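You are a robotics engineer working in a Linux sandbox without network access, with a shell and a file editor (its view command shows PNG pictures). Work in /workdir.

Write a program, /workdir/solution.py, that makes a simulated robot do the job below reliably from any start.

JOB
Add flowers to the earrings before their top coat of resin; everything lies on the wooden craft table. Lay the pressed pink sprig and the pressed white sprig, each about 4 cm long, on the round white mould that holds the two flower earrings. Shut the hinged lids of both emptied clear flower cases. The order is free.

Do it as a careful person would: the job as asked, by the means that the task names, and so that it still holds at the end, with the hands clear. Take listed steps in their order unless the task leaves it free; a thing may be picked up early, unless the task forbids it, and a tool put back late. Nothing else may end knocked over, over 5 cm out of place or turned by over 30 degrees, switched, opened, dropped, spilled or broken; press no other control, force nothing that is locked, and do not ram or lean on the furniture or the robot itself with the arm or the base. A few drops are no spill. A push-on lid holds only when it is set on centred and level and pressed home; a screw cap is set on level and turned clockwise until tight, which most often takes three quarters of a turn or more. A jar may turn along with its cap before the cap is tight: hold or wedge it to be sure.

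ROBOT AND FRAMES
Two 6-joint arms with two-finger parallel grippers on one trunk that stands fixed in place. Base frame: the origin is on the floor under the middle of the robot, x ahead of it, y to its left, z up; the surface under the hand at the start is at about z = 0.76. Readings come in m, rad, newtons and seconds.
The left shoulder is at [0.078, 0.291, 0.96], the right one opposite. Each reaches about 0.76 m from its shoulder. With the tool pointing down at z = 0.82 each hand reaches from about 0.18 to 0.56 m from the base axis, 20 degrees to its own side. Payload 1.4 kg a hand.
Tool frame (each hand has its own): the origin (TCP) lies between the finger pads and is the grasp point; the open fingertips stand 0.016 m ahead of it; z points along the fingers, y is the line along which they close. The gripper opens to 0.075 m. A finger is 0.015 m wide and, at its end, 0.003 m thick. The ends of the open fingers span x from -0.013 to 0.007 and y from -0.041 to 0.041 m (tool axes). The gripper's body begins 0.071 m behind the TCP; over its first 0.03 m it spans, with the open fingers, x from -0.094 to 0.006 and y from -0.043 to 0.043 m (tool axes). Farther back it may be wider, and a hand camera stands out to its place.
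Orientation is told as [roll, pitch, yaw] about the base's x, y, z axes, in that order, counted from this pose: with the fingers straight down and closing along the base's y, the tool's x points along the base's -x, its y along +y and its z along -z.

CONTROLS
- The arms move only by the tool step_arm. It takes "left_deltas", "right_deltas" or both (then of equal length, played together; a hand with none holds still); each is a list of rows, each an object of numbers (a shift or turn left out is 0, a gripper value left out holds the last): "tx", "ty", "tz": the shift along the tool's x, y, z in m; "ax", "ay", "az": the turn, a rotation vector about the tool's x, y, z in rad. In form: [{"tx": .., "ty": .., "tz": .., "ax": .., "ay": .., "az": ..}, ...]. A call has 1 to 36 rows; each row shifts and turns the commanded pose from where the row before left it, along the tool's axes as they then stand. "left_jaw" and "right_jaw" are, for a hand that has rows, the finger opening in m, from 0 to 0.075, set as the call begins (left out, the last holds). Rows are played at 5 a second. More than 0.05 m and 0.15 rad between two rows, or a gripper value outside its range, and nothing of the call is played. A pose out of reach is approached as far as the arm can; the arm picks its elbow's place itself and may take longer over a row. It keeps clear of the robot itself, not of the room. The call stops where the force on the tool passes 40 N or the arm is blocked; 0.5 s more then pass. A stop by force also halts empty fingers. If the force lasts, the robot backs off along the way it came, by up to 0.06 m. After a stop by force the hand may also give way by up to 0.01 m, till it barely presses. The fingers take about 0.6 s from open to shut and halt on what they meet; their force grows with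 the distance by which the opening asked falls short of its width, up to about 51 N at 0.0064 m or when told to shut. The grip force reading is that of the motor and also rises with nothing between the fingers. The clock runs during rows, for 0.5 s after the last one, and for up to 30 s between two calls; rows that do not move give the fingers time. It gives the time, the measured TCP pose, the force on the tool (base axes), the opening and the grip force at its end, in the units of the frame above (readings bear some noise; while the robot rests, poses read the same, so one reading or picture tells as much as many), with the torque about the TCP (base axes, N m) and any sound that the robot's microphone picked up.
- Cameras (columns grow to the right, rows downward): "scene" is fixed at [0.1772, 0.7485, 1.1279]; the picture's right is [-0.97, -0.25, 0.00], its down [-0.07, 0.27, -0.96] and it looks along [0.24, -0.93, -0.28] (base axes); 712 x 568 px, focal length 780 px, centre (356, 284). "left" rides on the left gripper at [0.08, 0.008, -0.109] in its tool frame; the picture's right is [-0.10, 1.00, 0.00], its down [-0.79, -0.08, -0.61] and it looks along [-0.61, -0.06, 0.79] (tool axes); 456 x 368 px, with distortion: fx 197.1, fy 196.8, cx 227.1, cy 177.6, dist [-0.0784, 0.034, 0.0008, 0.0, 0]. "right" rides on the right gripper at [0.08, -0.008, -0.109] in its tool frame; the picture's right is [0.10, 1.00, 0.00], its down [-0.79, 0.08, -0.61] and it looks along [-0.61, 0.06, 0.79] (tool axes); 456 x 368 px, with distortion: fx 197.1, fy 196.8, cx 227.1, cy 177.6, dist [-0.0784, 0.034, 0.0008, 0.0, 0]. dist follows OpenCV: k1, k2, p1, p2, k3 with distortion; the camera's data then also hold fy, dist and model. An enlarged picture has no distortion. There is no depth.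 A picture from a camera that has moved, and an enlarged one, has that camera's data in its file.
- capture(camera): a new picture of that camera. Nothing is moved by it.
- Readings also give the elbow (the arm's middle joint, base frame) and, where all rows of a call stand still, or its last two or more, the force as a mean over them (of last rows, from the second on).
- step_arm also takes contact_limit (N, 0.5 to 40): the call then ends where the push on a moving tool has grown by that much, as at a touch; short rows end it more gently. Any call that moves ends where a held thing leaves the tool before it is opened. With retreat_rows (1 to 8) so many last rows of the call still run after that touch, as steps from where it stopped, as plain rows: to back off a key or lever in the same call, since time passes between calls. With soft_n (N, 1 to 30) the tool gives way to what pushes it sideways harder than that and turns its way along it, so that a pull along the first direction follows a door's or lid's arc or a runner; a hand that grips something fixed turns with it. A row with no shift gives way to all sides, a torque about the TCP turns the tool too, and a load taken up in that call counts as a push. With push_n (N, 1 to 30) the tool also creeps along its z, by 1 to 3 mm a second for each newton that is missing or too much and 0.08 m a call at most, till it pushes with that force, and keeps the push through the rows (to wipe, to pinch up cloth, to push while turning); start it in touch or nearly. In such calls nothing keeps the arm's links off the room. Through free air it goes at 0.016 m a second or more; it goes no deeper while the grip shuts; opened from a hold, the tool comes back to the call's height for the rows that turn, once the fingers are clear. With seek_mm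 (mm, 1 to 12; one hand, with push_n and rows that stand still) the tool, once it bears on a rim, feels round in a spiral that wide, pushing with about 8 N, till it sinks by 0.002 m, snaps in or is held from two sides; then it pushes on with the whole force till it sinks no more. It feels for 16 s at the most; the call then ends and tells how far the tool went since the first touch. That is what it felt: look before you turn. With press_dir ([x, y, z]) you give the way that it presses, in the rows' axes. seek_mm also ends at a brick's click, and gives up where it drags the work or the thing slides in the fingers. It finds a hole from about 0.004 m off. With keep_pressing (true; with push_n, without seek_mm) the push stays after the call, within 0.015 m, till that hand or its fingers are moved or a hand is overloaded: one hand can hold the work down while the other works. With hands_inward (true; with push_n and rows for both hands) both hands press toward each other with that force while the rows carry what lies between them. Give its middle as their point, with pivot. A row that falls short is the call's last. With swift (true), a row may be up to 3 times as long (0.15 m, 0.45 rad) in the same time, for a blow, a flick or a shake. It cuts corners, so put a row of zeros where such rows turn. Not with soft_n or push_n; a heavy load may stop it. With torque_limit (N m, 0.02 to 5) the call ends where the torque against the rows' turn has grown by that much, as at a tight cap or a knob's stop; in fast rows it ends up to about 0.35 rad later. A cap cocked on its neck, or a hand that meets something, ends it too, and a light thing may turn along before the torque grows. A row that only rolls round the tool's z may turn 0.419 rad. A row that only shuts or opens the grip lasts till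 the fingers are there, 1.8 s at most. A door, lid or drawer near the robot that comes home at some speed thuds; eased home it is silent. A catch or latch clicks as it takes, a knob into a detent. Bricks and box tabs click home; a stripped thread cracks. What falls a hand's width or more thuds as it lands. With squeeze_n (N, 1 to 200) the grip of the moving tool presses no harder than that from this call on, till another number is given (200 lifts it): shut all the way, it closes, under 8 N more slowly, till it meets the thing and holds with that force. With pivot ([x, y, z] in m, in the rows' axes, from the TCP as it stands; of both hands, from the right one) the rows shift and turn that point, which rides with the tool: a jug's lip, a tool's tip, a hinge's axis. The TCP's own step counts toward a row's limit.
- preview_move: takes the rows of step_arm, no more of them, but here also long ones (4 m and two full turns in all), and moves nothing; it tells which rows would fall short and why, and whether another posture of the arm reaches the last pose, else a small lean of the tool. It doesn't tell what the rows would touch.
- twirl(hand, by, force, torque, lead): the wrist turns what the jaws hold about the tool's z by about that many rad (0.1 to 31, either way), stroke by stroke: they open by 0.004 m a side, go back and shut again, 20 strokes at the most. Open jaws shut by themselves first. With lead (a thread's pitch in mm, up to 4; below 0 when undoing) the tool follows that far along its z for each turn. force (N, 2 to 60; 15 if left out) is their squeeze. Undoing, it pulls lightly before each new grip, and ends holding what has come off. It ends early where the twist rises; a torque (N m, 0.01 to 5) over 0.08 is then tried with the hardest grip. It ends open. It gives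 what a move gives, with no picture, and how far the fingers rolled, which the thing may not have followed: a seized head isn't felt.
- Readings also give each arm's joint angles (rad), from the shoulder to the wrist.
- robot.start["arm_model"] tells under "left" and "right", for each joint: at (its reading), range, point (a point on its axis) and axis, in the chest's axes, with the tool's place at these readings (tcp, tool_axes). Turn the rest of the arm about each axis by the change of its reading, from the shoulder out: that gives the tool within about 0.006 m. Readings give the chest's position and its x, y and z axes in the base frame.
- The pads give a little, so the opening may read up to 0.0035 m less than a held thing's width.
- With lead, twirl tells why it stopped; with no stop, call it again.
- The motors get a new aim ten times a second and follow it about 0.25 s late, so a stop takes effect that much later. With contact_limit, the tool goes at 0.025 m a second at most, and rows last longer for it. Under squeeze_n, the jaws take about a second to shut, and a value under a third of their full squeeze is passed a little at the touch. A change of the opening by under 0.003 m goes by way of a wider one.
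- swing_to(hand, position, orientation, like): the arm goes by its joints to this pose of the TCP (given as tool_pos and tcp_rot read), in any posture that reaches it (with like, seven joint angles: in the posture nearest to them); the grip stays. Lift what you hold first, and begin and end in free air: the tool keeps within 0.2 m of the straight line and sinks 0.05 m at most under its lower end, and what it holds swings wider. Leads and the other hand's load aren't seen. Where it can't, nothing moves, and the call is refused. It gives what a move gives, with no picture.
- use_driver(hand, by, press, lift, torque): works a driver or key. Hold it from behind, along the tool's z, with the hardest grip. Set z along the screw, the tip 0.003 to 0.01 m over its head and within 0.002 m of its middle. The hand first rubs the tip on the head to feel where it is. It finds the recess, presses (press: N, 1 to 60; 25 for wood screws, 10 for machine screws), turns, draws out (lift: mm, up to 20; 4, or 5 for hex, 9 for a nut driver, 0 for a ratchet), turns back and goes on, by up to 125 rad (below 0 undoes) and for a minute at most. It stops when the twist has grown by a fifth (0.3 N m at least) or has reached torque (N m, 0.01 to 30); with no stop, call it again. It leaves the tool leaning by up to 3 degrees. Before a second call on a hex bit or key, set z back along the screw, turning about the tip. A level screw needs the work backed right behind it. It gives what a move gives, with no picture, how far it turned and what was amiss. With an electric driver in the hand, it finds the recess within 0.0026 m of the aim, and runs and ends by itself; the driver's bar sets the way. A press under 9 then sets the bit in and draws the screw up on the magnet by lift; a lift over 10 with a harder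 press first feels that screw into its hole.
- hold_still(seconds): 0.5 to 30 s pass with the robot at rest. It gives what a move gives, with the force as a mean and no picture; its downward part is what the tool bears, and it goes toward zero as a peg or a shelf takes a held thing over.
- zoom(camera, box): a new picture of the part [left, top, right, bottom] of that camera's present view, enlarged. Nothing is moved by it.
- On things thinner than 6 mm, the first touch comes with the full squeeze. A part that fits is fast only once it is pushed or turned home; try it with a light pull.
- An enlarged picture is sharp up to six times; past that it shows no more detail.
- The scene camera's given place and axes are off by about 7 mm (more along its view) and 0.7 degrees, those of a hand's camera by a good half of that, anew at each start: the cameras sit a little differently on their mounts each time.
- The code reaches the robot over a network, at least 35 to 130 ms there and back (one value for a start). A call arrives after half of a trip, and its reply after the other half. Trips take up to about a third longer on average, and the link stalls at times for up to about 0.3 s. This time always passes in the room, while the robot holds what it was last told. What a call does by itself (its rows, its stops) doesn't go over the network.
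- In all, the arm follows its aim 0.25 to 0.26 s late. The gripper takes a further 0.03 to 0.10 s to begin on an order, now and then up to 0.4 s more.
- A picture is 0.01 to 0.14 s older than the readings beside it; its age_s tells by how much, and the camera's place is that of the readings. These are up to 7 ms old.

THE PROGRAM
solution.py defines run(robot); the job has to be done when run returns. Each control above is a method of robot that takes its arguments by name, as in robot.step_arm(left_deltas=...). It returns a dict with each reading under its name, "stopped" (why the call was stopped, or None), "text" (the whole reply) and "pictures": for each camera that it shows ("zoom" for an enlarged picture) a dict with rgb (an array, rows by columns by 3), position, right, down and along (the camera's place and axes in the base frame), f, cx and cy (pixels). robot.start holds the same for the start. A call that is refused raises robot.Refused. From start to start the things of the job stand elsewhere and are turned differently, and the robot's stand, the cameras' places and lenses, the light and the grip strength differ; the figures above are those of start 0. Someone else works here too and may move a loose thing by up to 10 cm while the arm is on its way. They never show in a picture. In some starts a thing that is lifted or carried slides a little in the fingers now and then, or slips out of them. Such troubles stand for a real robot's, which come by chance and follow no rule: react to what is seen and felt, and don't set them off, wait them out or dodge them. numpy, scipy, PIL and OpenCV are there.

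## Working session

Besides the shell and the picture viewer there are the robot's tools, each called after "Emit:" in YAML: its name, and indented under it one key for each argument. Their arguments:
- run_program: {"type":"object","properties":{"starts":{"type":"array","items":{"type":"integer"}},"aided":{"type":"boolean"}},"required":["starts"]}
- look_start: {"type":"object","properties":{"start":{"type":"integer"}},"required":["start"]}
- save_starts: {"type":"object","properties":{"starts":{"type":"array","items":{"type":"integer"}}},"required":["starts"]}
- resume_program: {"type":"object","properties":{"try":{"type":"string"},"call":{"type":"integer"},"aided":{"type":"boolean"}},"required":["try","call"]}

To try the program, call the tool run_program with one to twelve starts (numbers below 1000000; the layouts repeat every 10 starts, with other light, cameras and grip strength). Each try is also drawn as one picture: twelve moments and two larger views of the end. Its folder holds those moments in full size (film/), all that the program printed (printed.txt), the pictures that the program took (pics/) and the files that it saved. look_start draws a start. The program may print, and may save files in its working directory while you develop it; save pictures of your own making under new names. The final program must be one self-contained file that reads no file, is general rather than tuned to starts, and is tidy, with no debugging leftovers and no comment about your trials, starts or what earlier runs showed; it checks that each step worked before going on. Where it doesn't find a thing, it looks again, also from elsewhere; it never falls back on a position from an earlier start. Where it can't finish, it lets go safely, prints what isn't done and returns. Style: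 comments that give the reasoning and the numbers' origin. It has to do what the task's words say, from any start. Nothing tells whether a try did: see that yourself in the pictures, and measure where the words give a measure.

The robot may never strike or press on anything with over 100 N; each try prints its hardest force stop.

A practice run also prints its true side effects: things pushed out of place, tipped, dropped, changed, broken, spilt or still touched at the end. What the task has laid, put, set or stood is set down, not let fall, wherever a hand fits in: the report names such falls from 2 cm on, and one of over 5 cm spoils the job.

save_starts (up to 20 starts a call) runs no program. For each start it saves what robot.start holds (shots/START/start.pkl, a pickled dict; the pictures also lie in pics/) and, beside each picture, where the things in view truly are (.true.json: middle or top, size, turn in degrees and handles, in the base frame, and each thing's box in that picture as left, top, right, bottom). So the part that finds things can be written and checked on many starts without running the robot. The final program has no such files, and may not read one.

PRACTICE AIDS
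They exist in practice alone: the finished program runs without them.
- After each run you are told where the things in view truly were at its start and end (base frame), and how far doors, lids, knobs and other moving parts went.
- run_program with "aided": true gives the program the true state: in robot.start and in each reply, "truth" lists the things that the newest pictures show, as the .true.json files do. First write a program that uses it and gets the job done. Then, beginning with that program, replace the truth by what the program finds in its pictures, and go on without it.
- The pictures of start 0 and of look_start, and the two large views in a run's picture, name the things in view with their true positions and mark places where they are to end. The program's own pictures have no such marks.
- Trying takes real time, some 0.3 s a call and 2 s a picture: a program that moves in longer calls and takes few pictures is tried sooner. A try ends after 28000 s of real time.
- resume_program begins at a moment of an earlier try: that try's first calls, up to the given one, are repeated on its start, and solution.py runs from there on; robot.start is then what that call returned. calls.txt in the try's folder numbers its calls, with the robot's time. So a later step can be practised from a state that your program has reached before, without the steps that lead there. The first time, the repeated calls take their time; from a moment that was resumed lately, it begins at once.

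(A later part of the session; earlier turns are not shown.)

View /workdir/pics/sc0.png

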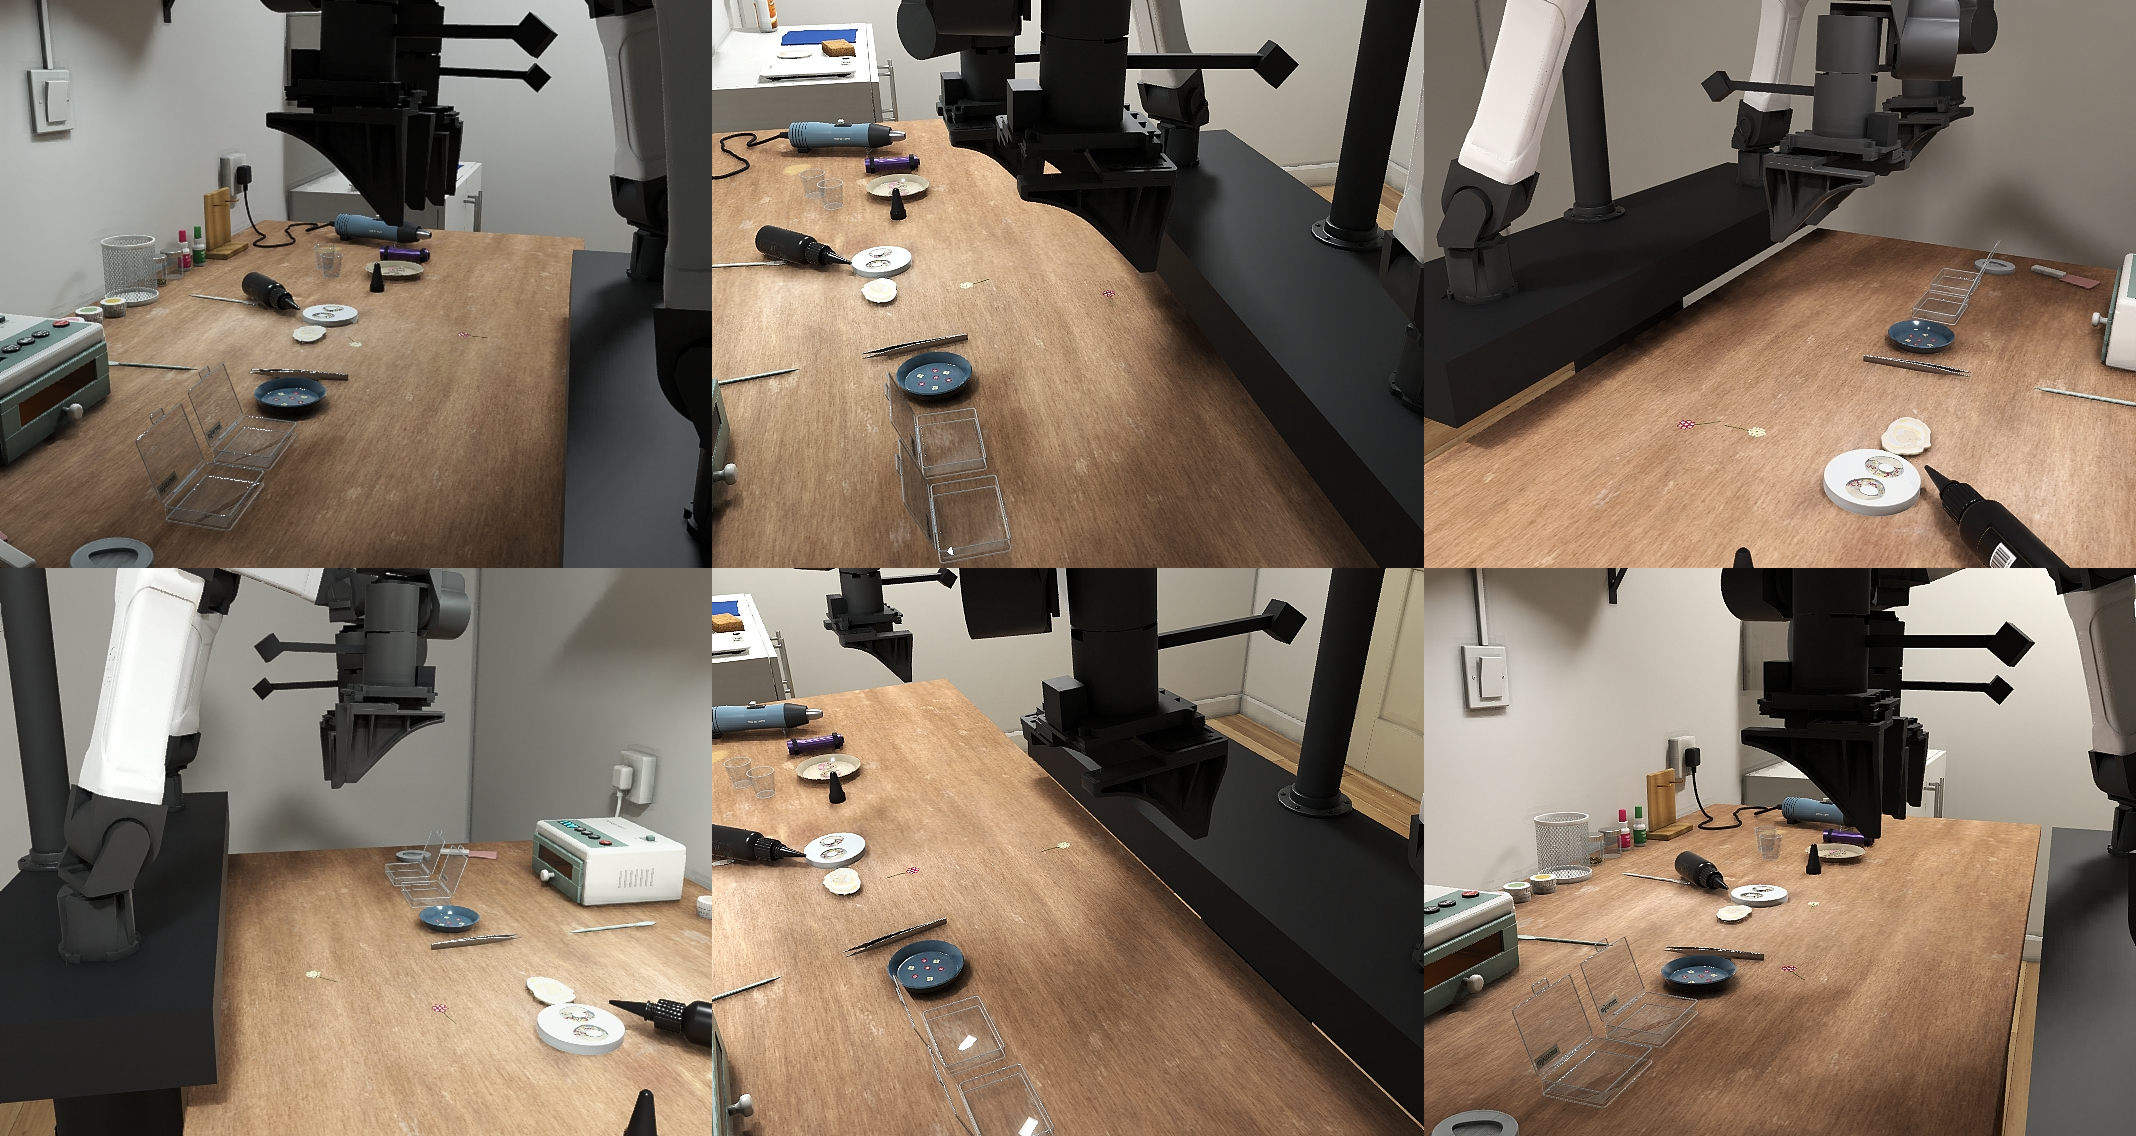

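View /workdir/pics/sc1.png

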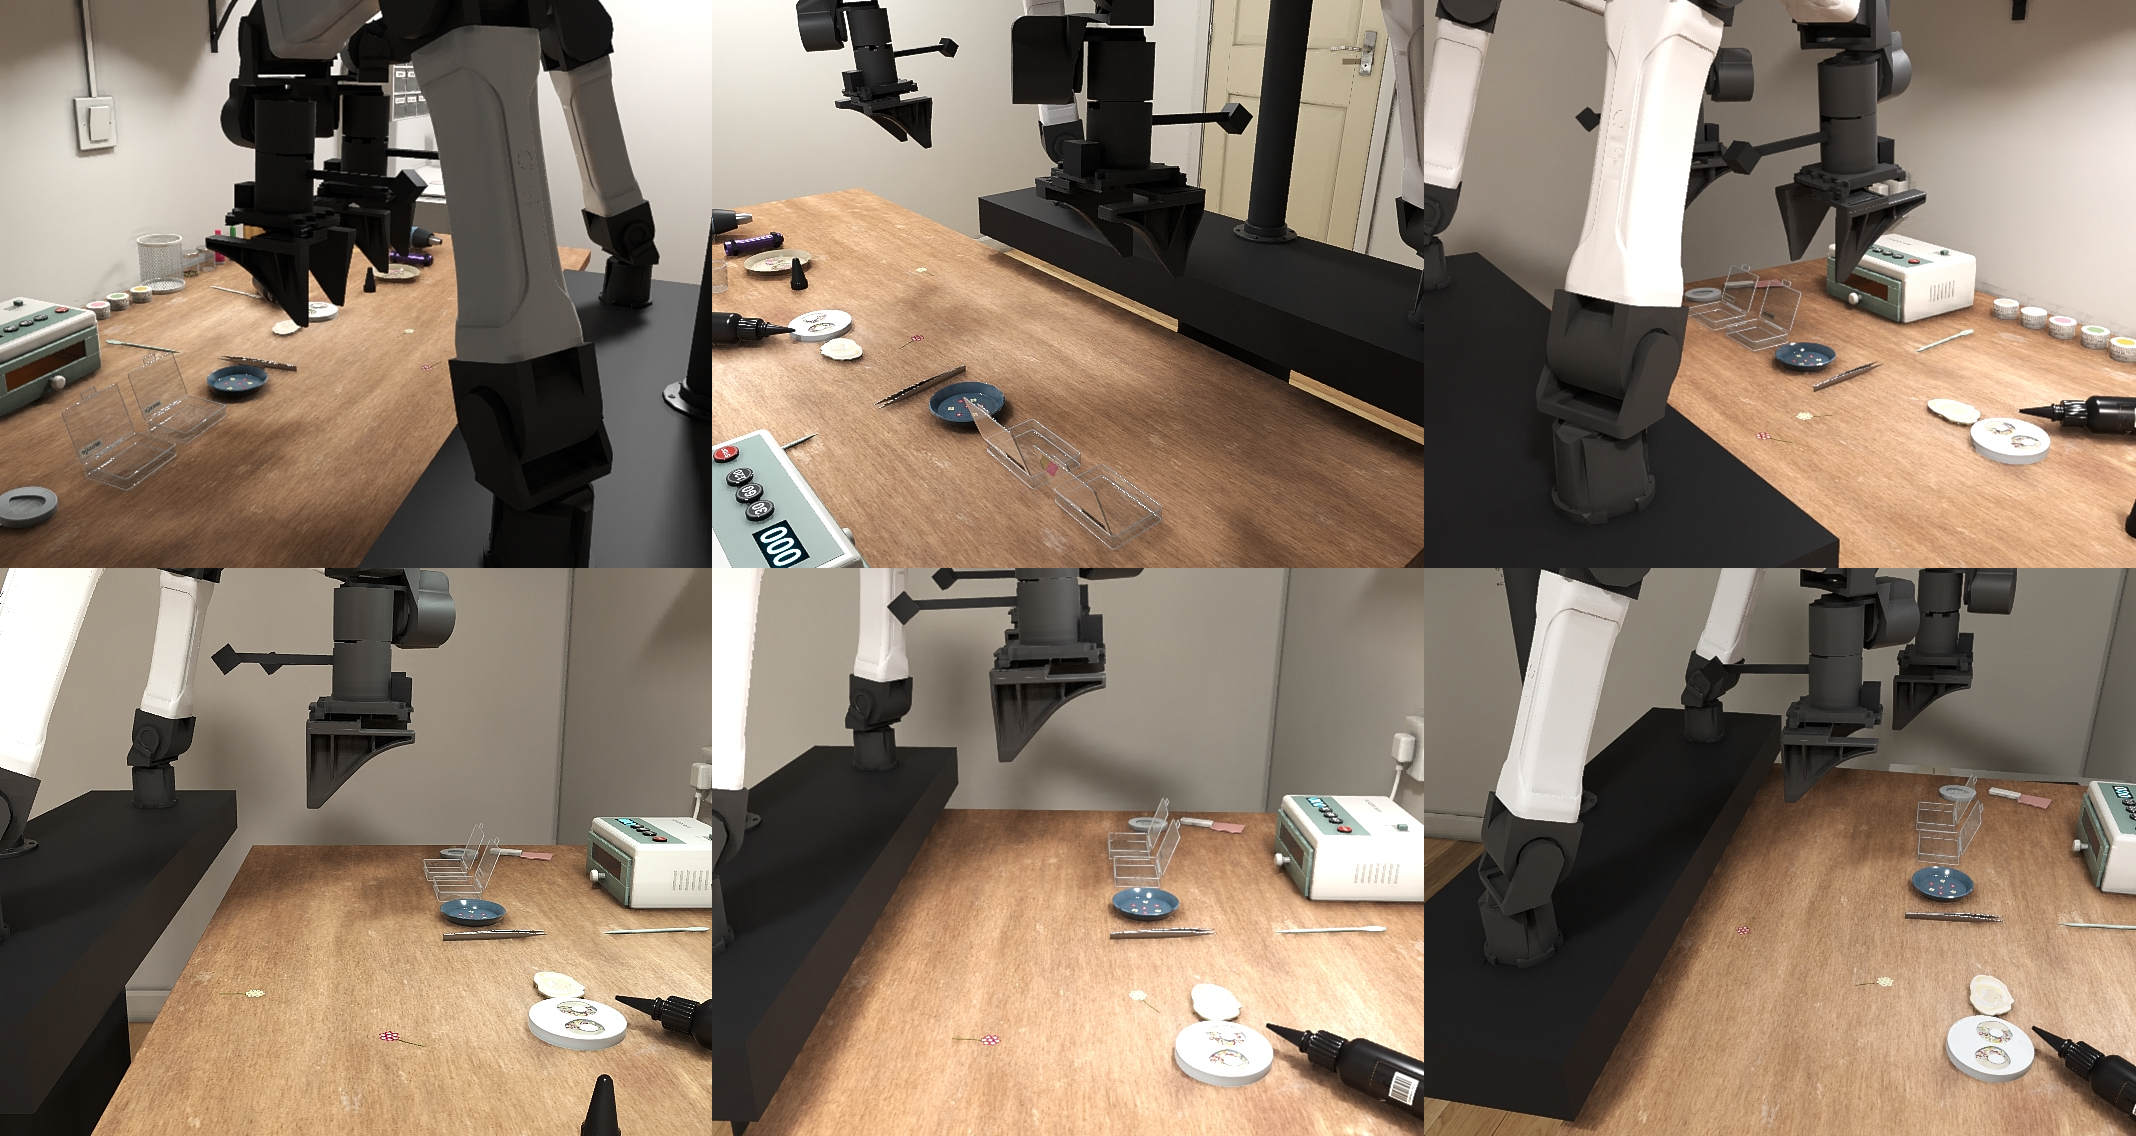

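```bash
cd /workdir; python3 -c "
from PIL import Image
im=Image.new('RGB',(456*4,368*3))
for i in range(6):
    for j,c in enumerate(['right','left']):
        im.paste(Image.open(f'shots/{i}/pics/000_{c}.png'),(456*((i%2)*2+j),368*(i//2)))
im.save(f'pics/h0.png')
"
```

```text
(no output)
```

View /workdir/pics/h0.png

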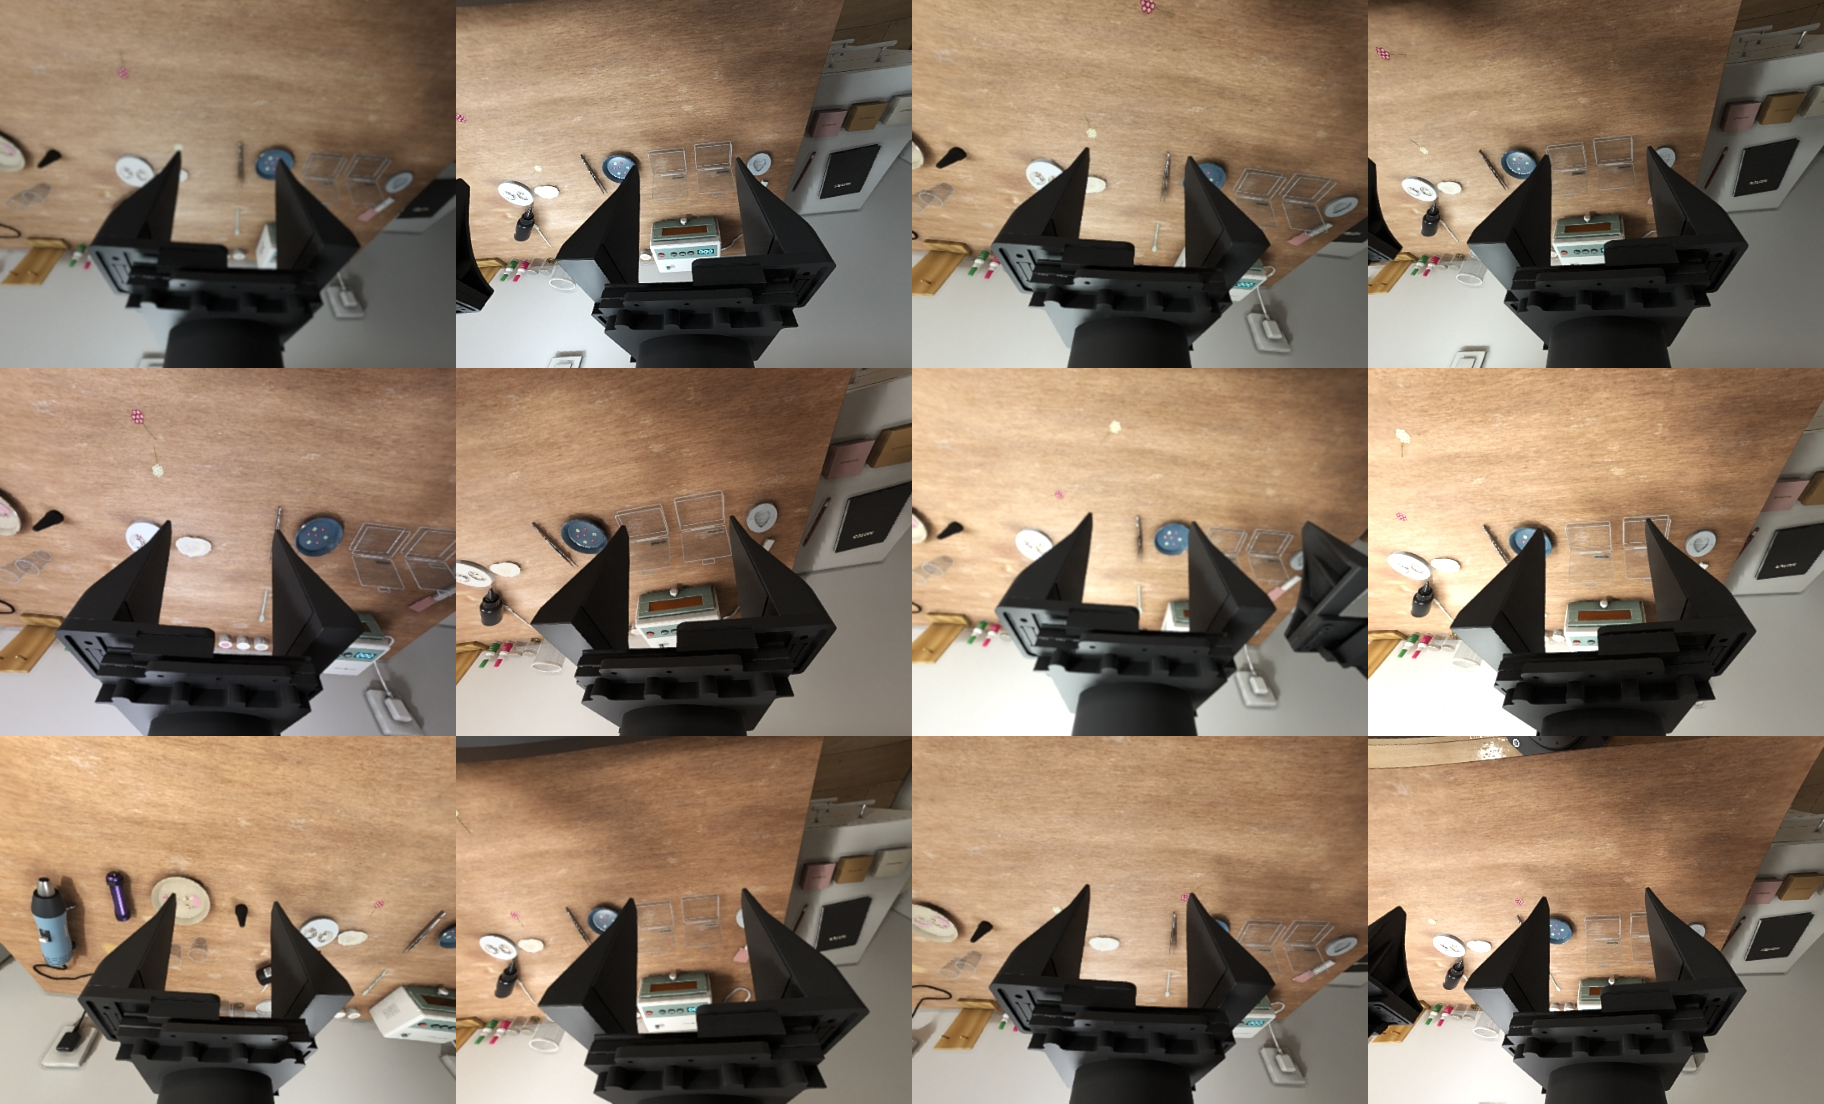

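```bash
cd /workdir; cat > camtool.py <<'E'
import pickle,numpy as np
from scipy.spatial.transform import Rotation as Ro
R0=np.diag([-1.,1,-1])
np.set_printoptions(precision=4,suppress=True,linewidth=200)
for s in range(20):
    d=pickle.load(open(f'shots/{s}/start.pkl','rb'))
    for h in ['left','right']:
        R=Ro.from_euler('xyz',d[h+'_tcp_rot']).as_matrix()@R0
        p=d['pictures'][h]
        print(s,h,R.T@(p['position']-np.array(d[h+'_tool_pos'])),R.T@p['along'],R.T@p['right'],p['f'],p['cx'],p['cy'],p['dist'], np.abs(R-np.array(d['arm_model'][h]['tool_axes']).T).max().round(4))
E
python3 camtool.py | head -24
cat > solution.py <<'E'
import numpy as np, pickle, time
from scipy.spatial.transform import Rotation as Ro
R0=np.diag([-1.,1,-1])
np.set_printoptions(precision=4,suppress=True,linewidth=200)
def pose(r,h): return np.array(r[h+'_tool_pos']), Ro.from_euler('xyz',r[h+'_tcp_rot']).as_matrix()@R0
def rows(p,R,p1,R1,step=0.03,ang=0.12):
    rv=Ro.from_matrix(R.T@R1).as_rotvec()
    n=int(max(1,np.ceil(np.linalg.norm(p1-p)/step),np.ceil(np.linalg.norm(rv)/ang)))
    out=[];Rc=R
    for i in range(n):
        t=Rc.T@(p1-p)/n;a=rv/n
        out.append(dict(tx=t[0],ty=t[1],tz=t[2],ax=a[0],ay=a[1],az=a[2]))
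        Rc=Rc@Ro.from_rotvec(a).as_matrix()
    return out
def run(robot):
    log=[]
    r=robot.start
    print(r.keys()); print(dir(robot))
    def show(tag,r):
        log.append((tag,r))
        print(tag,r['time_s'],r['right_tool_pos'],r['right_tcp_rot'],r['right_force'],r['right_width'],r['right_grasp_force'],r['stopped'],list(r.get('pictures',{}).keys()))
    r=robot.step_arm(right_deltas=[{}]); show('zero',r); print(r['text']); print(r.keys())
    r=robot.step_arm(right_deltas=[{}]); show('zero',r)
    for i in range(4):
        r=robot.step_arm(right_deltas=[{'tz':0.02}]); show('down2cm',r)
    for i in range(4):
        r=robot.step_arm(right_deltas=[{'tz':-0.002}]); show('up2mm',r)
    for i in range(4):
        r=robot.step_arm(right_deltas=[{'ty':-0.002}]); show('y-2mm',r)
    for i in range(3):
        p,R=pose(r,'right')
        r=robot.step_arm(right_deltas=rows(p,R,np.array([0.32,-0.28,0.86]),R0)); show('goto',r)
    c=robot.capture(camera='right'); print(c.keys(), c['text']); log.append(('cap',c))
    z=robot.zoom(camera='right',box=[150,40,300,160]); print(z.keys(), z['text'],{k:(v if k!='rgb' else v.shape) for k,v in z['pictures']['zoom'].items()}); log.append(('zoom',z))
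    z=robot.zoom(camera='right',box=[0,0,456,368]); print(z['text'],{k:(v if k!='rgb' else v.shape) for k,v in z['pictures']['zoom'].items()}); log.append(('zoom',z))
    z=robot.zoom(camera='right',box=[100,50,356,200]); print(z['text'],{k:(v if k!='rgb' else v.shape) for k,v in z['pictures']['zoom'].items()}); log.append(('zoom',z))
    z=robot.zoom(camera='scene',box=[120,350,320,540]); print(z['text'],{k:(v if k!='rgb' else v.shape) for k,v in z['pictures']['zoom'].items()}); log.append(('zoom',z))
    z=robot.zoom(camera='left',box=[180,125,290,215]); log.append(('zoom',z))
    p,R=pose(r,'right')
    pv=robot.preview_move(right_deltas=rows(p,R,np.array([0.62,-0.28,0.80]),R0)); print(pv)
    r=robot.hold_still(seconds=0.5); show('hold',r); print(r['text'])
    pickle.dump(log,open('log.pkl','wb'))
E
```

```text
0 left [ 0.0805  0.0086 -0.1097] [-0.6093 -0.0577  0.7909] [-0.0962  0.9953 -0.0017] 197.1 227.1 177.6 [-0.0784  0.034   0.0008  0.      0.    ] 0.0002
0 right [ 0.0788 -0.0075 -0.1094] [-0.6095  0.0608  0.7905] [ 0.0982  0.9951 -0.0008] 197.1 227.1 177.6 [-0.0784  0.034   0.0008  0.      0.    ] 0.0006
1 left [ 0.0795  0.0079 -0.1095] [-0.6097 -0.0618  0.7903] [-0.0998  0.995   0.0008] 197.1 227.1 177.6 [-0.0784  0.034   0.0008  0.      0.    ] 0.0011
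1 right [ 0.0806 -0.0084 -0.1092] [-0.61    0.0587  0.7902] [0.0959 0.9954 0.0001] 197.1 227.1 177.6 [-0.0784  0.034   0.0008  0.      0.    ] 0.0003
2 left [ 0.0801  0.0073 -0.1099] [-0.6082 -0.0597  0.7916] [-0.0979  0.9952 -0.0003] 197.1 227.1 177.6 [-0.0784  0.034   0.0008  0.      0.    ] 0.0007
2 right [ 0.0809 -0.0075 -0.1094] [-0.6091  0.0594  0.791 ] [ 0.0963  0.9953 -0.0006] 197.1 227.1 177.6 [-0.0784  0.034   0.0008  0.      0.    ] 0.0005
3 left [ 0.0798  0.0087 -0.1099] [-0.6078 -0.0577  0.7919] [-0.0952  0.9954 -0.0004] 197.1 227.1 177.6 [-0.0784  0.034   0.0008  0.      0.    ] 0.0011
3 right [ 0.0789 -0.0089 -0.1096] [-0.6078  0.0612  0.7916] [ 0.0999  0.995  -0.0002] 197.1 227.1 177.6 [-0.0784  0.034   0.0008  0.      0.    ] 0.0008
4 left [ 0.08    0.0083 -0.1096] [-0.6103 -0.061   0.7899] [-0.0981  0.9952  0.0012] 197.1 227.1 177.6 [-0.0784  0.034   0.0008  0.      0.    ] 0.0007
4 right [ 0.0794 -0.0087 -0.1096] [-0.6096  0.0596  0.7905] [0.0976 0.9952 0.0003] 197.1 227.1 177.6 [-0.0784  0.034   0.0008  0.      0.    ] 0.001
5 left [ 0.0795  0.0084 -0.1098] [-0.6089 -0.059   0.7911] [-0.096   0.9954  0.0004] 197.1 227.1 177.6 [-0.0784  0.034   0.0008  0.      0.    ] 0.0006
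5 right [ 0.0789 -0.0083 -0.1093] [-0.6099  0.0588  0.7902] [0.0985 0.9951 0.002 ] 197.1 227.1 177.6 [-0.0784  0.034   0.0008  0.      0.    ] 0.001
6 left [ 0.0802  0.0072 -0.1098] [-0.6086 -0.0588  0.7913] [-0.0967  0.9952 -0.0004] 197.1 227.1 177.6 [-0.0784  0.034   0.0008  0.      0.    ] 0.0007
6 right [ 0.0809 -0.0072 -0.1096] [-0.6094  0.0608  0.7905] [ 0.0979  0.9952 -0.0012] 197.1 227.1 177.6 [-0.0784  0.034   0.0008  0.      0.    ] 0.0006
7 left [ 0.0807  0.0077 -0.1099] [-0.6087 -0.0595  0.7911] [-0.0987  0.9951 -0.0011] 197.1 227.1 177.6 [-0.0784  0.034   0.0008  0.      0.    ] 0.0006
7 right [ 0.0798 -0.0067 -0.1095] [-0.6096  0.0603  0.7904] [ 0.0973  0.9952 -0.0009] 197.1 227.1 177.6 [-0.0784  0.034   0.0008  0.      0.    ] 0.0006
8 left [ 0.0794  0.0076 -0.1099] [-0.6086 -0.0593  0.7913] [-0.0961  0.9954  0.0008] 197.1 227.1 177.6 [-0.0784  0.034   0.0008  0.      0.    ] 0.0008
8 right [ 0.081  -0.0085 -0.1094] [-0.6086  0.0601  0.7913] [0.0994 0.995  0.0009] 197.1 227.1 177.6 [-0.0784  0.034   0.0008  0.      0.    ] 0.0006
9 left [ 0.0794  0.0083 -0.1097] [-0.6086 -0.06    0.7912] [-0.0984  0.9951 -0.0002] 197.1 227.1 177.6 [-0.0784  0.034   0.0008  0.      0.    ] 0.0008
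9 right [ 0.0803 -0.0092 -0.1093] [-0.6088  0.059   0.7911] [0.0972 0.9952 0.0007] 197.1 227.1 177.6 [-0.0784  0.034   0.0008  0.      0.    ] 0.0011
10 left [ 0.0791  0.008  -0.1095] [-0.6094 -0.0606  0.7906] [-0.0964  0.9953  0.0021] 197.1 227.1 177.6 [-0.0784  0.034   0.0008  0.      0.    ] 0.0005
10 right [ 0.0802 -0.0093 -0.1098] [-0.6082  0.0594  0.7916] [0.0986 0.9951 0.0012] 197.1 227.1 177.6 [-0.0784  0.034   0.0008  0.      0.    ] 0.0014
11 left [ 0.0798  0.008  -0.1099] [-0.6078 -0.0597  0.7918] [-0.0971  0.9952  0.0006] 197.1 227.1 177.6 [-0.0784  0.034   0.0008  0.      0.    ] 0.0006
11 right [ 0.0796 -0.0088 -0.1095] [-0.6078  0.0592  0.7919] [0.0975 0.9952 0.0005] 197.1 227.1 177.6 [-0.0784  0.034   0.0008  0.      0.    ] 0.0005
```

Emit:
run_program:
  starts: [0]
  aided: true

```text
start 0: the program ran to its end; ended at 16 s after 25 calls; force stops 0; side effects: none; picture: runs/002_start0/film.png
truly, at the start (base frame, m): pressed sprig middle [0.289, -0.282, 0.761], turned -4.0 degrees; round silicone mould middle [0.5, -0.3, 0.765], turned -90.0 degrees; pressed sprig middle [0.441, -0.214, 0.761], turned 122.0 degrees; pink flower case lid middle [0.49, 0.105, 0.803], turned to 110.0 degrees (shut 0.0, open 125.0); white flower case lid middle [0.485, 0.205, 0.803], turned to 110.0 degrees (shut 0.0, open 125.0); tweezers middle [0.47, -0.078, 0.764], turned 7.0 degrees; tweezer leaf middle [0.461, -0.074, 0.764], turned to -0.0 degrees (shut 0.0, open 5.0); flower dish middle [0.455, -0.005, 0.767], turned -90.0 degrees; white flower case middle [0.445, 0.205, 0.767], turned -90.0 degrees; pink flower case middle [0.45, 0.105, 0.767], turned -90.0 degrees; agate palette middle [0.507, -0.219, 0.763], turned -90.0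 degrees; flower earring middle [0.505, -0.282, 0.769], turned -90.0 degrees; teardrop mould middle [0.48, 0.31, 0.764], turned -90.0 degrees; flower earring middle [0.502, -0.318, 0.769], turned -90.0 degrees; nozzle collar middle [0.565, -0.301, 0.779], turned 48.0 degrees; silicone spatula middle [0.581, 0.317, 0.764], turned -20.0 degrees
truly, at the end (base frame, m): pressed sprig middle [0.289, -0.282, 0.761], turned -4.0 degrees; round silicone mould middle [0.5, -0.3, 0.765], turned -90.0 degrees; pressed sprig middle [0.441, -0.214, 0.761], turned 122.0 degrees; pink flower case lid middle [0.49, 0.105, 0.803], turned to 110.0 degrees (shut 0.0, open 125.0); white flower case lid middle [0.485, 0.205, 0.803], turned to 110.0 degrees (shut 0.0, open 125.0); flower earring middle [0.505, -0.282, 0.769], turned -90.0 degrees; flower earring middle [0.502, -0.318, 0.769], turned -90.0 degrees; agate palette middle [0.507, -0.219, 0.763], turned -90.0 degrees; pointed cap middle [0.47, -0.465, 0.784], turned -90.0 degrees; tweezers middle [0.47, -0.078, 0.764], turned 7.0 degrees; nozzle collar middle [0.565, -0.301, 0.779], turned 48.0 degrees; tweezer leaf middle [0.461, -0.074, 0.764], turned to -0.0 degrees (shut 0.0, open 5.0); white flower case middle [0.445, 0.205, 0.767], turned -90.0 degrees; pink flower case middle [0.45, 0.105, 0.767], turned -90.0 degrees; flower dish middle [0.455, -0.005, 0.767], turned -90.0 degrees; resin bottle middle [0.618, -0.348, 0.78], turned 48.0 degrees
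truly, parts that move: pink flower case lid turns from 0 (shut) to 125 (open) degrees: 110 at the start, 110 to 110 on the way, 110 at the end; white flower case lid turns from 0 (shut) to 125 (open) degrees: 110 at the start, 110 to 110 on the way, 110 at the end; tweezer leaf turns from 0 (shut) to 5 (open) degrees: -0 at the start, -0 to -0 on the way, -0 at the end
'flower earring', 'centre': [0.505, -0.282, 0.769], 'size': [0.03, 0.031, 0.002], 'yaw': -90.0, 'tilt': 0, 'foot_top_z': [0.768, 0.77]}, {'name': 'flower earring', 'centre': [0.502, -0.318, 0.769], 'size': [0.03, 0.03, 0.002], 'yaw': -90.0, 'tilt': 0, 'foot_top_z': [0.768, 0.77]}, {'name': 'agate palette', 'centre': [0.507, -0.219, 0.763], 'size': [0.065, 0.045, 0.007], 'yaw': -90.0, 'tilt': 0, 'foot_top_z': [0.76, 0.767]}, {'name': 'pointed cap', 'centre': [0.47, -0.465, 0.784], 'size': [0.026, 0.026, 0.048], 'yaw': -90.0, 'tilt': 0, 'foot_top_z': [0.76, 0.808]}, {'name': 'tweezers', 'centre': [0.47, -0.078, 0.764], 'size': [0.12, 0.005, 0.009], 'yaw': 7.0, 'tilt': 0, 'foot_top_z': [0.76, 0.769]}, {'name': 'nozzle collar', 'centre': [0.565, -0.301, 0.779], 'size': [0.029, 0.029, 0.068], 'yaw': 48.0, 'tilt': 91, 'foot_top_z': [0.761, 0.797]}, {'name': 'tweezer leaf', 'centre': [0.461, -0.074, 0.764], 'moves': 'turns', 'axis': [0.01, 0.0, -1.0], 'pivot': [0.425, -0.08, 0.764], 'now': -0.0, 'shut_open': [0.0, 5.0]}, {'name': 'white flower case', 'centre': [0.445, 0.205, 0.767], 'size': [0.078, 0.058, 0.014], 'yaw': -90.0, 'tilt': 0, 'foot_top_z': [0.76, 0.774]}, {'name': 'pink flower case', 'centre': [0.45, 0.105, 0.767], 'size': [0.078, 0.058, 0.014], 'yaw': -90.0, 'tilt': 0, 'foot_top_z': [0.76, 0.774]}, {'name': 'flower dish', 'centre': [0.455, -0.005, 0.767], 'size': [0.08, 0.08, 0.014], 'yaw': -90.0, 'tilt':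 0, 'foot_top_z': [0.76, 0.774]}, {'name': 'resin bottle', 'centre': [0.618, -0.348, 0.78], 'size': [0.041, 0.041, 0.103], 'yaw': 48.0, 'tilt': 90, 'foot_top_z': [0.754, 0.805]}], 'pictures': {}}
hold 16.3 [0.3195, -0.28, 0.8595] [-0.002, -0.002, 0.002] [-1.3, -0.2, 1.2] 0.0748 0.1 None []
time_s: 16.3
left_tool_pos: [0.2956, 0.1544, 1.0214]
left_tcp_rot: [-0.007, 0.002, 0.0]
left_force: [0.0, 0.4, -0.8]
left_mean force: [-0.04, 0.23, -0.03]
left_ft_torque: [0.0, -0.01, 0.0]
left_width: 0.0751
left_grasp_force: 0.1
left_joint angles: [0.476, 0.175, 0.0, 1.47, 1.494, 1.564, 0.476]
left_elbow: [0.1177, 0.2706, 1.2208]
right_tool_pos: [0.3195, -0.28, 0.8595]
right_tcp_rot: [-0.002, -0.002, 0.002]
right_force: [-1.3, -0.2, 1.2]
right_mean force: [-0.9, -1.08, 1.01]
right_ft_torque: [-0.03, -0.01, 0.02]
right_width: 0.0748
right_grasp_force: 0.1
right_joint angles: [0.066, 0.232, 0.0, 2.061, 0.846, 1.573, 0.066]
right_elbow: [0.1397, -0.2952, 1.2182]
chest position: [0.0001, -0.0001, 0.9599]
chest axes: [[1.0, 0.0, 0.0], [0.0, 1.0, 0.0], [0.0, 0.0, 1.0]]
```

```bash
cd /workdir; ls runs/002_start0 runs/002_start0/pics runs/002_start0/film; cut -c1-700 runs/002_start0/printed.txt | head -90; cat runs/002_start0/calls.txt | cut -c1-200
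```

```text
runs/002_start0:
calls.txt
film
film.png
log.pkl
pics
printed.txt
solution.py

runs/002_start0/film:
00_0s.png
01_0s.png
02_6s.png
03_6s.png
04_6s.png
05_11s.png
06_11s.png
07_16s.png
08_16s.png
09_16s.png
10_16s.png
11_16s.png

runs/002_start0/pics:
000_left.json
000_left.png
000_right.json
000_right.png
000_scene.json
000_scene.png
020_right.json
020_right.png
021_zoom.json
021_zoom.png
022_zoom.json
022_zoom.png
023_zoom.json
023_zoom.png
024_zoom.json
024_zoom.png
025_zoom.json
025_zoom.png
dict_keys(['stopped', 'text', 'time_s', 'left_tool_pos', 'left_tcp_rot', 'left_force', 'left_ft_torque', 'left_width', 'left_grasp_force', 'left_joint angles', 'left_elbow', 'right_tool_pos', 'right_tcp_rot', 'right_force', 'right_ft_torque', 'right_width', 'right_grasp_force', 'right_joint angles', 'right_elbow', 'chest position', 'chest axes', 'truth', 'pictures', 'arm_model'])
['Refused', '__class__', '__delattr__', '__dict__', '__dir__', '__doc__', '__eq__', '__firstlineno__', '__format__', '__ge__', '__getattr__', '__getattribute__', '__getstate__', '__gt__', '__hash__', '__init__', '__init_subclass__', '__le__', '__lt__', '__module__', '__ne__', '__new__', '__reduce__', '__reduce_ex__', '__repr__', '__setattr__', '__sizeof__', '__static_attributes__', '__str__', '__subclasshook__', '__weakref__', '_answer', '_n', 'start']
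zero 0.8 [0.3095, -0.1213, 0.9915] [0.003, 0.005, 0.004] [0.3, 0.3, -0.3] 0.0748 0.0 None []
time_s: 0.8
left_tool_pos: [0.2956, 0.1544, 1.0214]
left_tcp_rot: [-0.007, 0.002, 0.0]
left_force: [0.9, 0.7, -0.3]
left_mean force: [-0.19, -0.13, -0.03]
left_ft_torque: [0.0, 0.02, 0.0]
left_width: 0.0751
left_grasp_force: 0.0
left_joint angles: [0.476, 0.175, 0.0, 1.471, 1.494, 1.564, 0.476]
left_elbow: [0.1177, 0.2706, 1.2208]
right_tool_pos: [0.3095, -0.1213, 0.9915]
right_tcp_rot: [0.003, 0.005, 0.004]
right_force: [0.3, 0.3, -0.3]
right_mean force: [0.06, 0.1, -0.16]
right_ft_torque: [-0.01, 0.04, 0.0]
right_width: 0.0748
right_grasp_force: 0.0
right_joint angles: [0.545, 0.279, 0.0, 1.461, 1.403, 1.566, 0.541]
right_elbow: [0.1371, -0.252, 1.2135]
right joints allow a turn about the tool's z of: [1.571, -2.793]
chest position: [0.0001, -0.0001, 0.9599]
chest axes: [[1.0, 0.0, 0.0], [0.0, 1.0, 0.0], [0.0, 0.0, 1.0]]
dict_keys(['stopped', 'text', 'time_s', 'left_tool_pos', 'left_tcp_rot', 'left_force', 'left_mean force', 'left_ft_torque', 'left_width', 'left_grasp_force', 'left_joint angles', 'left_elbow', 'right_tool_pos', 'right_tcp_rot', 'right_force', 'right_mean force', 'right_ft_torque', 'right_width', 'right_grasp_force', 'right_joint angles', 'right_elbow', "right joints allow a turn about the tool's z of", 'chest position', 'chest axes', 'truth', 'pictures'])
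zero 1.6 [0.3095, -0.1213, 0.9915] [0.003, 0.005, 0.004] [0.4, 0.0, -0.1] 0.0748 0.0 None []
down2cm 2.4 [0.3095, -0.1207, 0.9724] [0.002, 0.005, 0.004] [2.6, 1.3, 2.2] 0.0748 0.1 None []
down2cm 3.2 [0.3097, -0.1206, 0.9536] [0.005, 0.002, 0.004] [2.3, 1.1, 2.2] 0.0748 0.1 None []
down2cm 4.0 [0.3093, -0.1209, 0.9354] [0.007, -0.003, 0.002] [1.2, 0.9, 1.3] 0.0748 0.0 None []
down2cm 4.8 [0.3095, -0.12, 0.9154] [0.007, -0.002, 0.003] [2.8, 1.1, 1.9] 0.0748 0.0 None []
up2mm 5.6 [0.3091, -0.1207, 0.915] [0.005, 0.0, 0.002] [0.2, 1.2, -0.5] 0.0748 0.0 None []
up2mm 6.4 [0.309, -0.1213, 0.9154] [0.005, 0.002, 0.002] [0.8, 0.8, 0.0] 0.0748 0.1 None []
up2mm 7.2 [0.3073, -0.1217, 0.9155] [0.002, 0.007, 0.004] [-2.1, -1.4, -1.8] 0.0748 0.0 None []
up2mm 8.0 [0.3084, -0.1214, 0.918] [0.002, 0.005, 0.002] [-1.9, -1.0, -2.2] 0.0748 0.1 None []
y-2mm 8.8 [0.3087, -0.1219, 0.918] [0.002, 0.005, 0.002] [-0.4, 1.2, -1.5] 0.0748 0.2 None []
y-2mm 9.6 [0.3092, -0.123, 0.9179] [0.002, 0.005, 0.002] [0.1, 1.8, -0.6] 0.0748 0.0 None []
y-2mm 10.4 [0.3105, -0.125, 0.9179] [0.002, 0.005, 0.002] [1.6, 2.0, 0.0] 0.0748 0.1 None []
y-2mm 11.2 [0.3103, -0.1269, 0.9171] [0.0, 0.009, 0.002] [4.1, 3.7, 1.2] 0.0748 0.0 None []
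goto 13.0 [0.3197, -0.2826, 0.8627] [-0.002, -0.003, -0.003] [-2.0, -0.1, 0.7] 0.0748 0.0 None []
goto 13.8 [0.3209, -0.2814, 0.8613] [0.0, -0.01, 0.0] [-0.7, -0.2, 0.7] 0.0748 0.1 None []
goto 14.6 [0.3195, -0.28, 0.8595] [-0.002, -0.002, 0.0] [-1.0, -1.0, 0.3] 0.0748 0.1 None []
dict_keys(['stopped', 'text', 'taken', 'truth', 'pictures']) taken
dict_keys(['stopped', 'text', '2.92 times; it has an f, cx and cy of its own', 'truth', 'pictures']) 2.92 times; it has an f, cx and cy of its own {'position': array([ 0.2408, -0.2874,  0.9688]), 'right': array([-0.0998,  0.995 , -0.0006]), 'down': array([0.786 , 0.0793, 0.6131]), 'along': array([ 0.6101,  0.0606, -0.79  ]), 'f': 575.5, 'cx': 234.3, 'cy': 421.6, 'age_s': 0.098, 'rgb': (373, 456, 3)}
0.96 times; it has an f, cx and cy of its own {'position': array([ 0.2408, -0.2874,  0.9688]), 'right': array([-0.0998,  0.995 , -0.0006]), 'down': array([0.786 , 0.0793, 0.6131]), 'along': array([ 0.6101,  0.0607, -0.79  ]), 'f': 188.8, 'cx': 227.1, 'cy': 180.8, 'age_s': 0.098, 'rgb': (373, 456, 3)}
1.70 times; it has an f, cx and cy of its own {'position': array([ 0.2408, -0.2874,  0.9688]), 'right': array([-0.0998,  0.995 , -0.0006]), 'down': array([0.786 , 0.0793, 0.6131]), 'along': array([ 0.6101,  0.0607, -0.79  ]), 'f': 335.3, 'cx': 226.3, 'cy': 280.5, 'age_s': 0.121, 'rgb': (373, 456, 3)}
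2.99 times; it has an f, cx and cy of its own {'position': array([0.1772, 0.7485, 1.1279]), 'right': array([-0.9672, -0.2542,  0.    ]), 'down': array([-0.0701,  0.2669, -0.9612]), 'along': array([ 0.2443, -0.9296, -0.276 ]), 'f': 2332.6, 'cx': 762.6, 'cy': -197.3, 'age_s': 0.094, 'rgb': (568, 712, 3)}
{'stopped': None, 'text': "right hand would fall short: row 9, 10, 11 (row 9: the arm can't take that pose from this posture; short by 0.023 m and 0.0 rad; no clear posture reaches the last pose from here; it does with the tool turned by [0.0, -0.524, 0.0] rad about the base axes)", 'right hand would fall short': "row 9, 10, 11 (row 9: the arm can't take that pose from this posture; short by 0.023 m and 0.0 rad; no clear posture reaches the last pose from here; it does with the tool turned by [0.0, -0.524, 0.0] rad about the base axes)", 'truth': [{'name': 'pressed sprig', 'centre': [0.289, -0.282, 0.761], 'size': [0.043, 0.017, 0.002], 'yaw': -4.0, 'tilt': 0, 'foot_top_z': [0.76, 0.762]}, {
hold 16.3 [0.3195, -0.28, 0.8595] [-0.002, -0.002, 0.002] [-1.3, -0.2, 1.2] 0.0748 0.1 None []
time_s: 16.3
left_tool_pos: [0.2956, 0.1544, 1.0214]
left_tcp_rot: [-0.007, 0.002, 0.0]
left_force: [0.0, 0.4, -0.8]
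left_mean force: [-0.04, 0.23, -0.03]
left_ft_torque: [0.0, -0.01, 0.0]
left_width: 0.0751
left_grasp_force: 0.1
left_joint angles: [0.476, 0.175, 0.0, 1.47, 1.494, 1.564, 0.476]
left_elbow: [0.1177, 0.2706, 1.2208]
right_tool_pos: [0.3195, -0.28, 0.8595]
right_tcp_rot: [-0.002, -0.002, 0.002]
right_force: [-1.3, -0.2, 1.2]
right_mean force: [-0.9, -1.08, 1.01]
right_ft_torque: [-0.03, -0.01, 0.02]
right_width: 0.0748
right_grasp_force: 0.1
right_joint angles: [0.066, 0.232, 0.0, 2.061, 0.846, 1.573, 0.066]
right_elbow: [0.1397, -0.2952, 1.2182]
chest position: [0.0001, -0.0001, 0.9599]
chest axes: [[1.0, 0.0, 0.0], [0.0, 1.0, 0.0], [0.0, 0.0, 1.0]]
1 0.8 s step_arm
2 1.6 s step_arm
3 2.4 s step_arm
4 3.2 s step_arm
5 4.0 s step_arm
6 4.8 s step_arm
7 5.6 s step_arm
8 6.4 s step_arm
9 7.2 s step_arm
10 8.0 s step_arm
11 8.8 s step_arm
12 9.6 s step_arm
13 10.4 s step_arm
14 11.2 s step_arm
15 13.0 s step_arm
16 13.8 s step_arm
17 14.6 s step_arm
18 14.7 s capture
19 14.7 s zoom
20 14.8 s zoom
21 14.9 s zoom
22 15.0 s zoom
23 15.1 s zoom
24 15.2 s preview_move
25 16.3 s hold_still
```

```bash
cd /workdir; cat > sheet.py <<'E'
import sys
from PIL import Image, ImageDraw
def sheet(files,out,cols=3,scale=1.0):
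    ims=[Image.open(f).convert('RGB') for f in files]
    w=int(max(i.width for i in ims)*scale);h=int(max(i.height for i in ims)*scale)
    rows=(len(ims)+cols-1)//cols
    S=Image.new('RGB',(w*min(cols,len(ims)),h*rows))
    for k,(i,f) in enumerate(zip(ims,files)):
        i=i.resize((int(i.width*scale),int(i.height*scale)),Image.LANCZOS)
        ImageDraw.Draw(i).text((3,3),'/'.join(f.split('/')[1:2]+f.split('/')[-1:]),fill=(255,255,0))
        S.paste(i,(w*(k%cols),h*(k//cols)))
    S.save(out)
if __name__=='__main__':
    sheet(sys.argv[4:],sys.argv[1],int(sys.argv[2]),float(sys.argv[3]))
E
python3 sheet.py pics/a.png 3 1 runs/002_start0/pics/02[0-5]*.png
```

```text
(no output)
```

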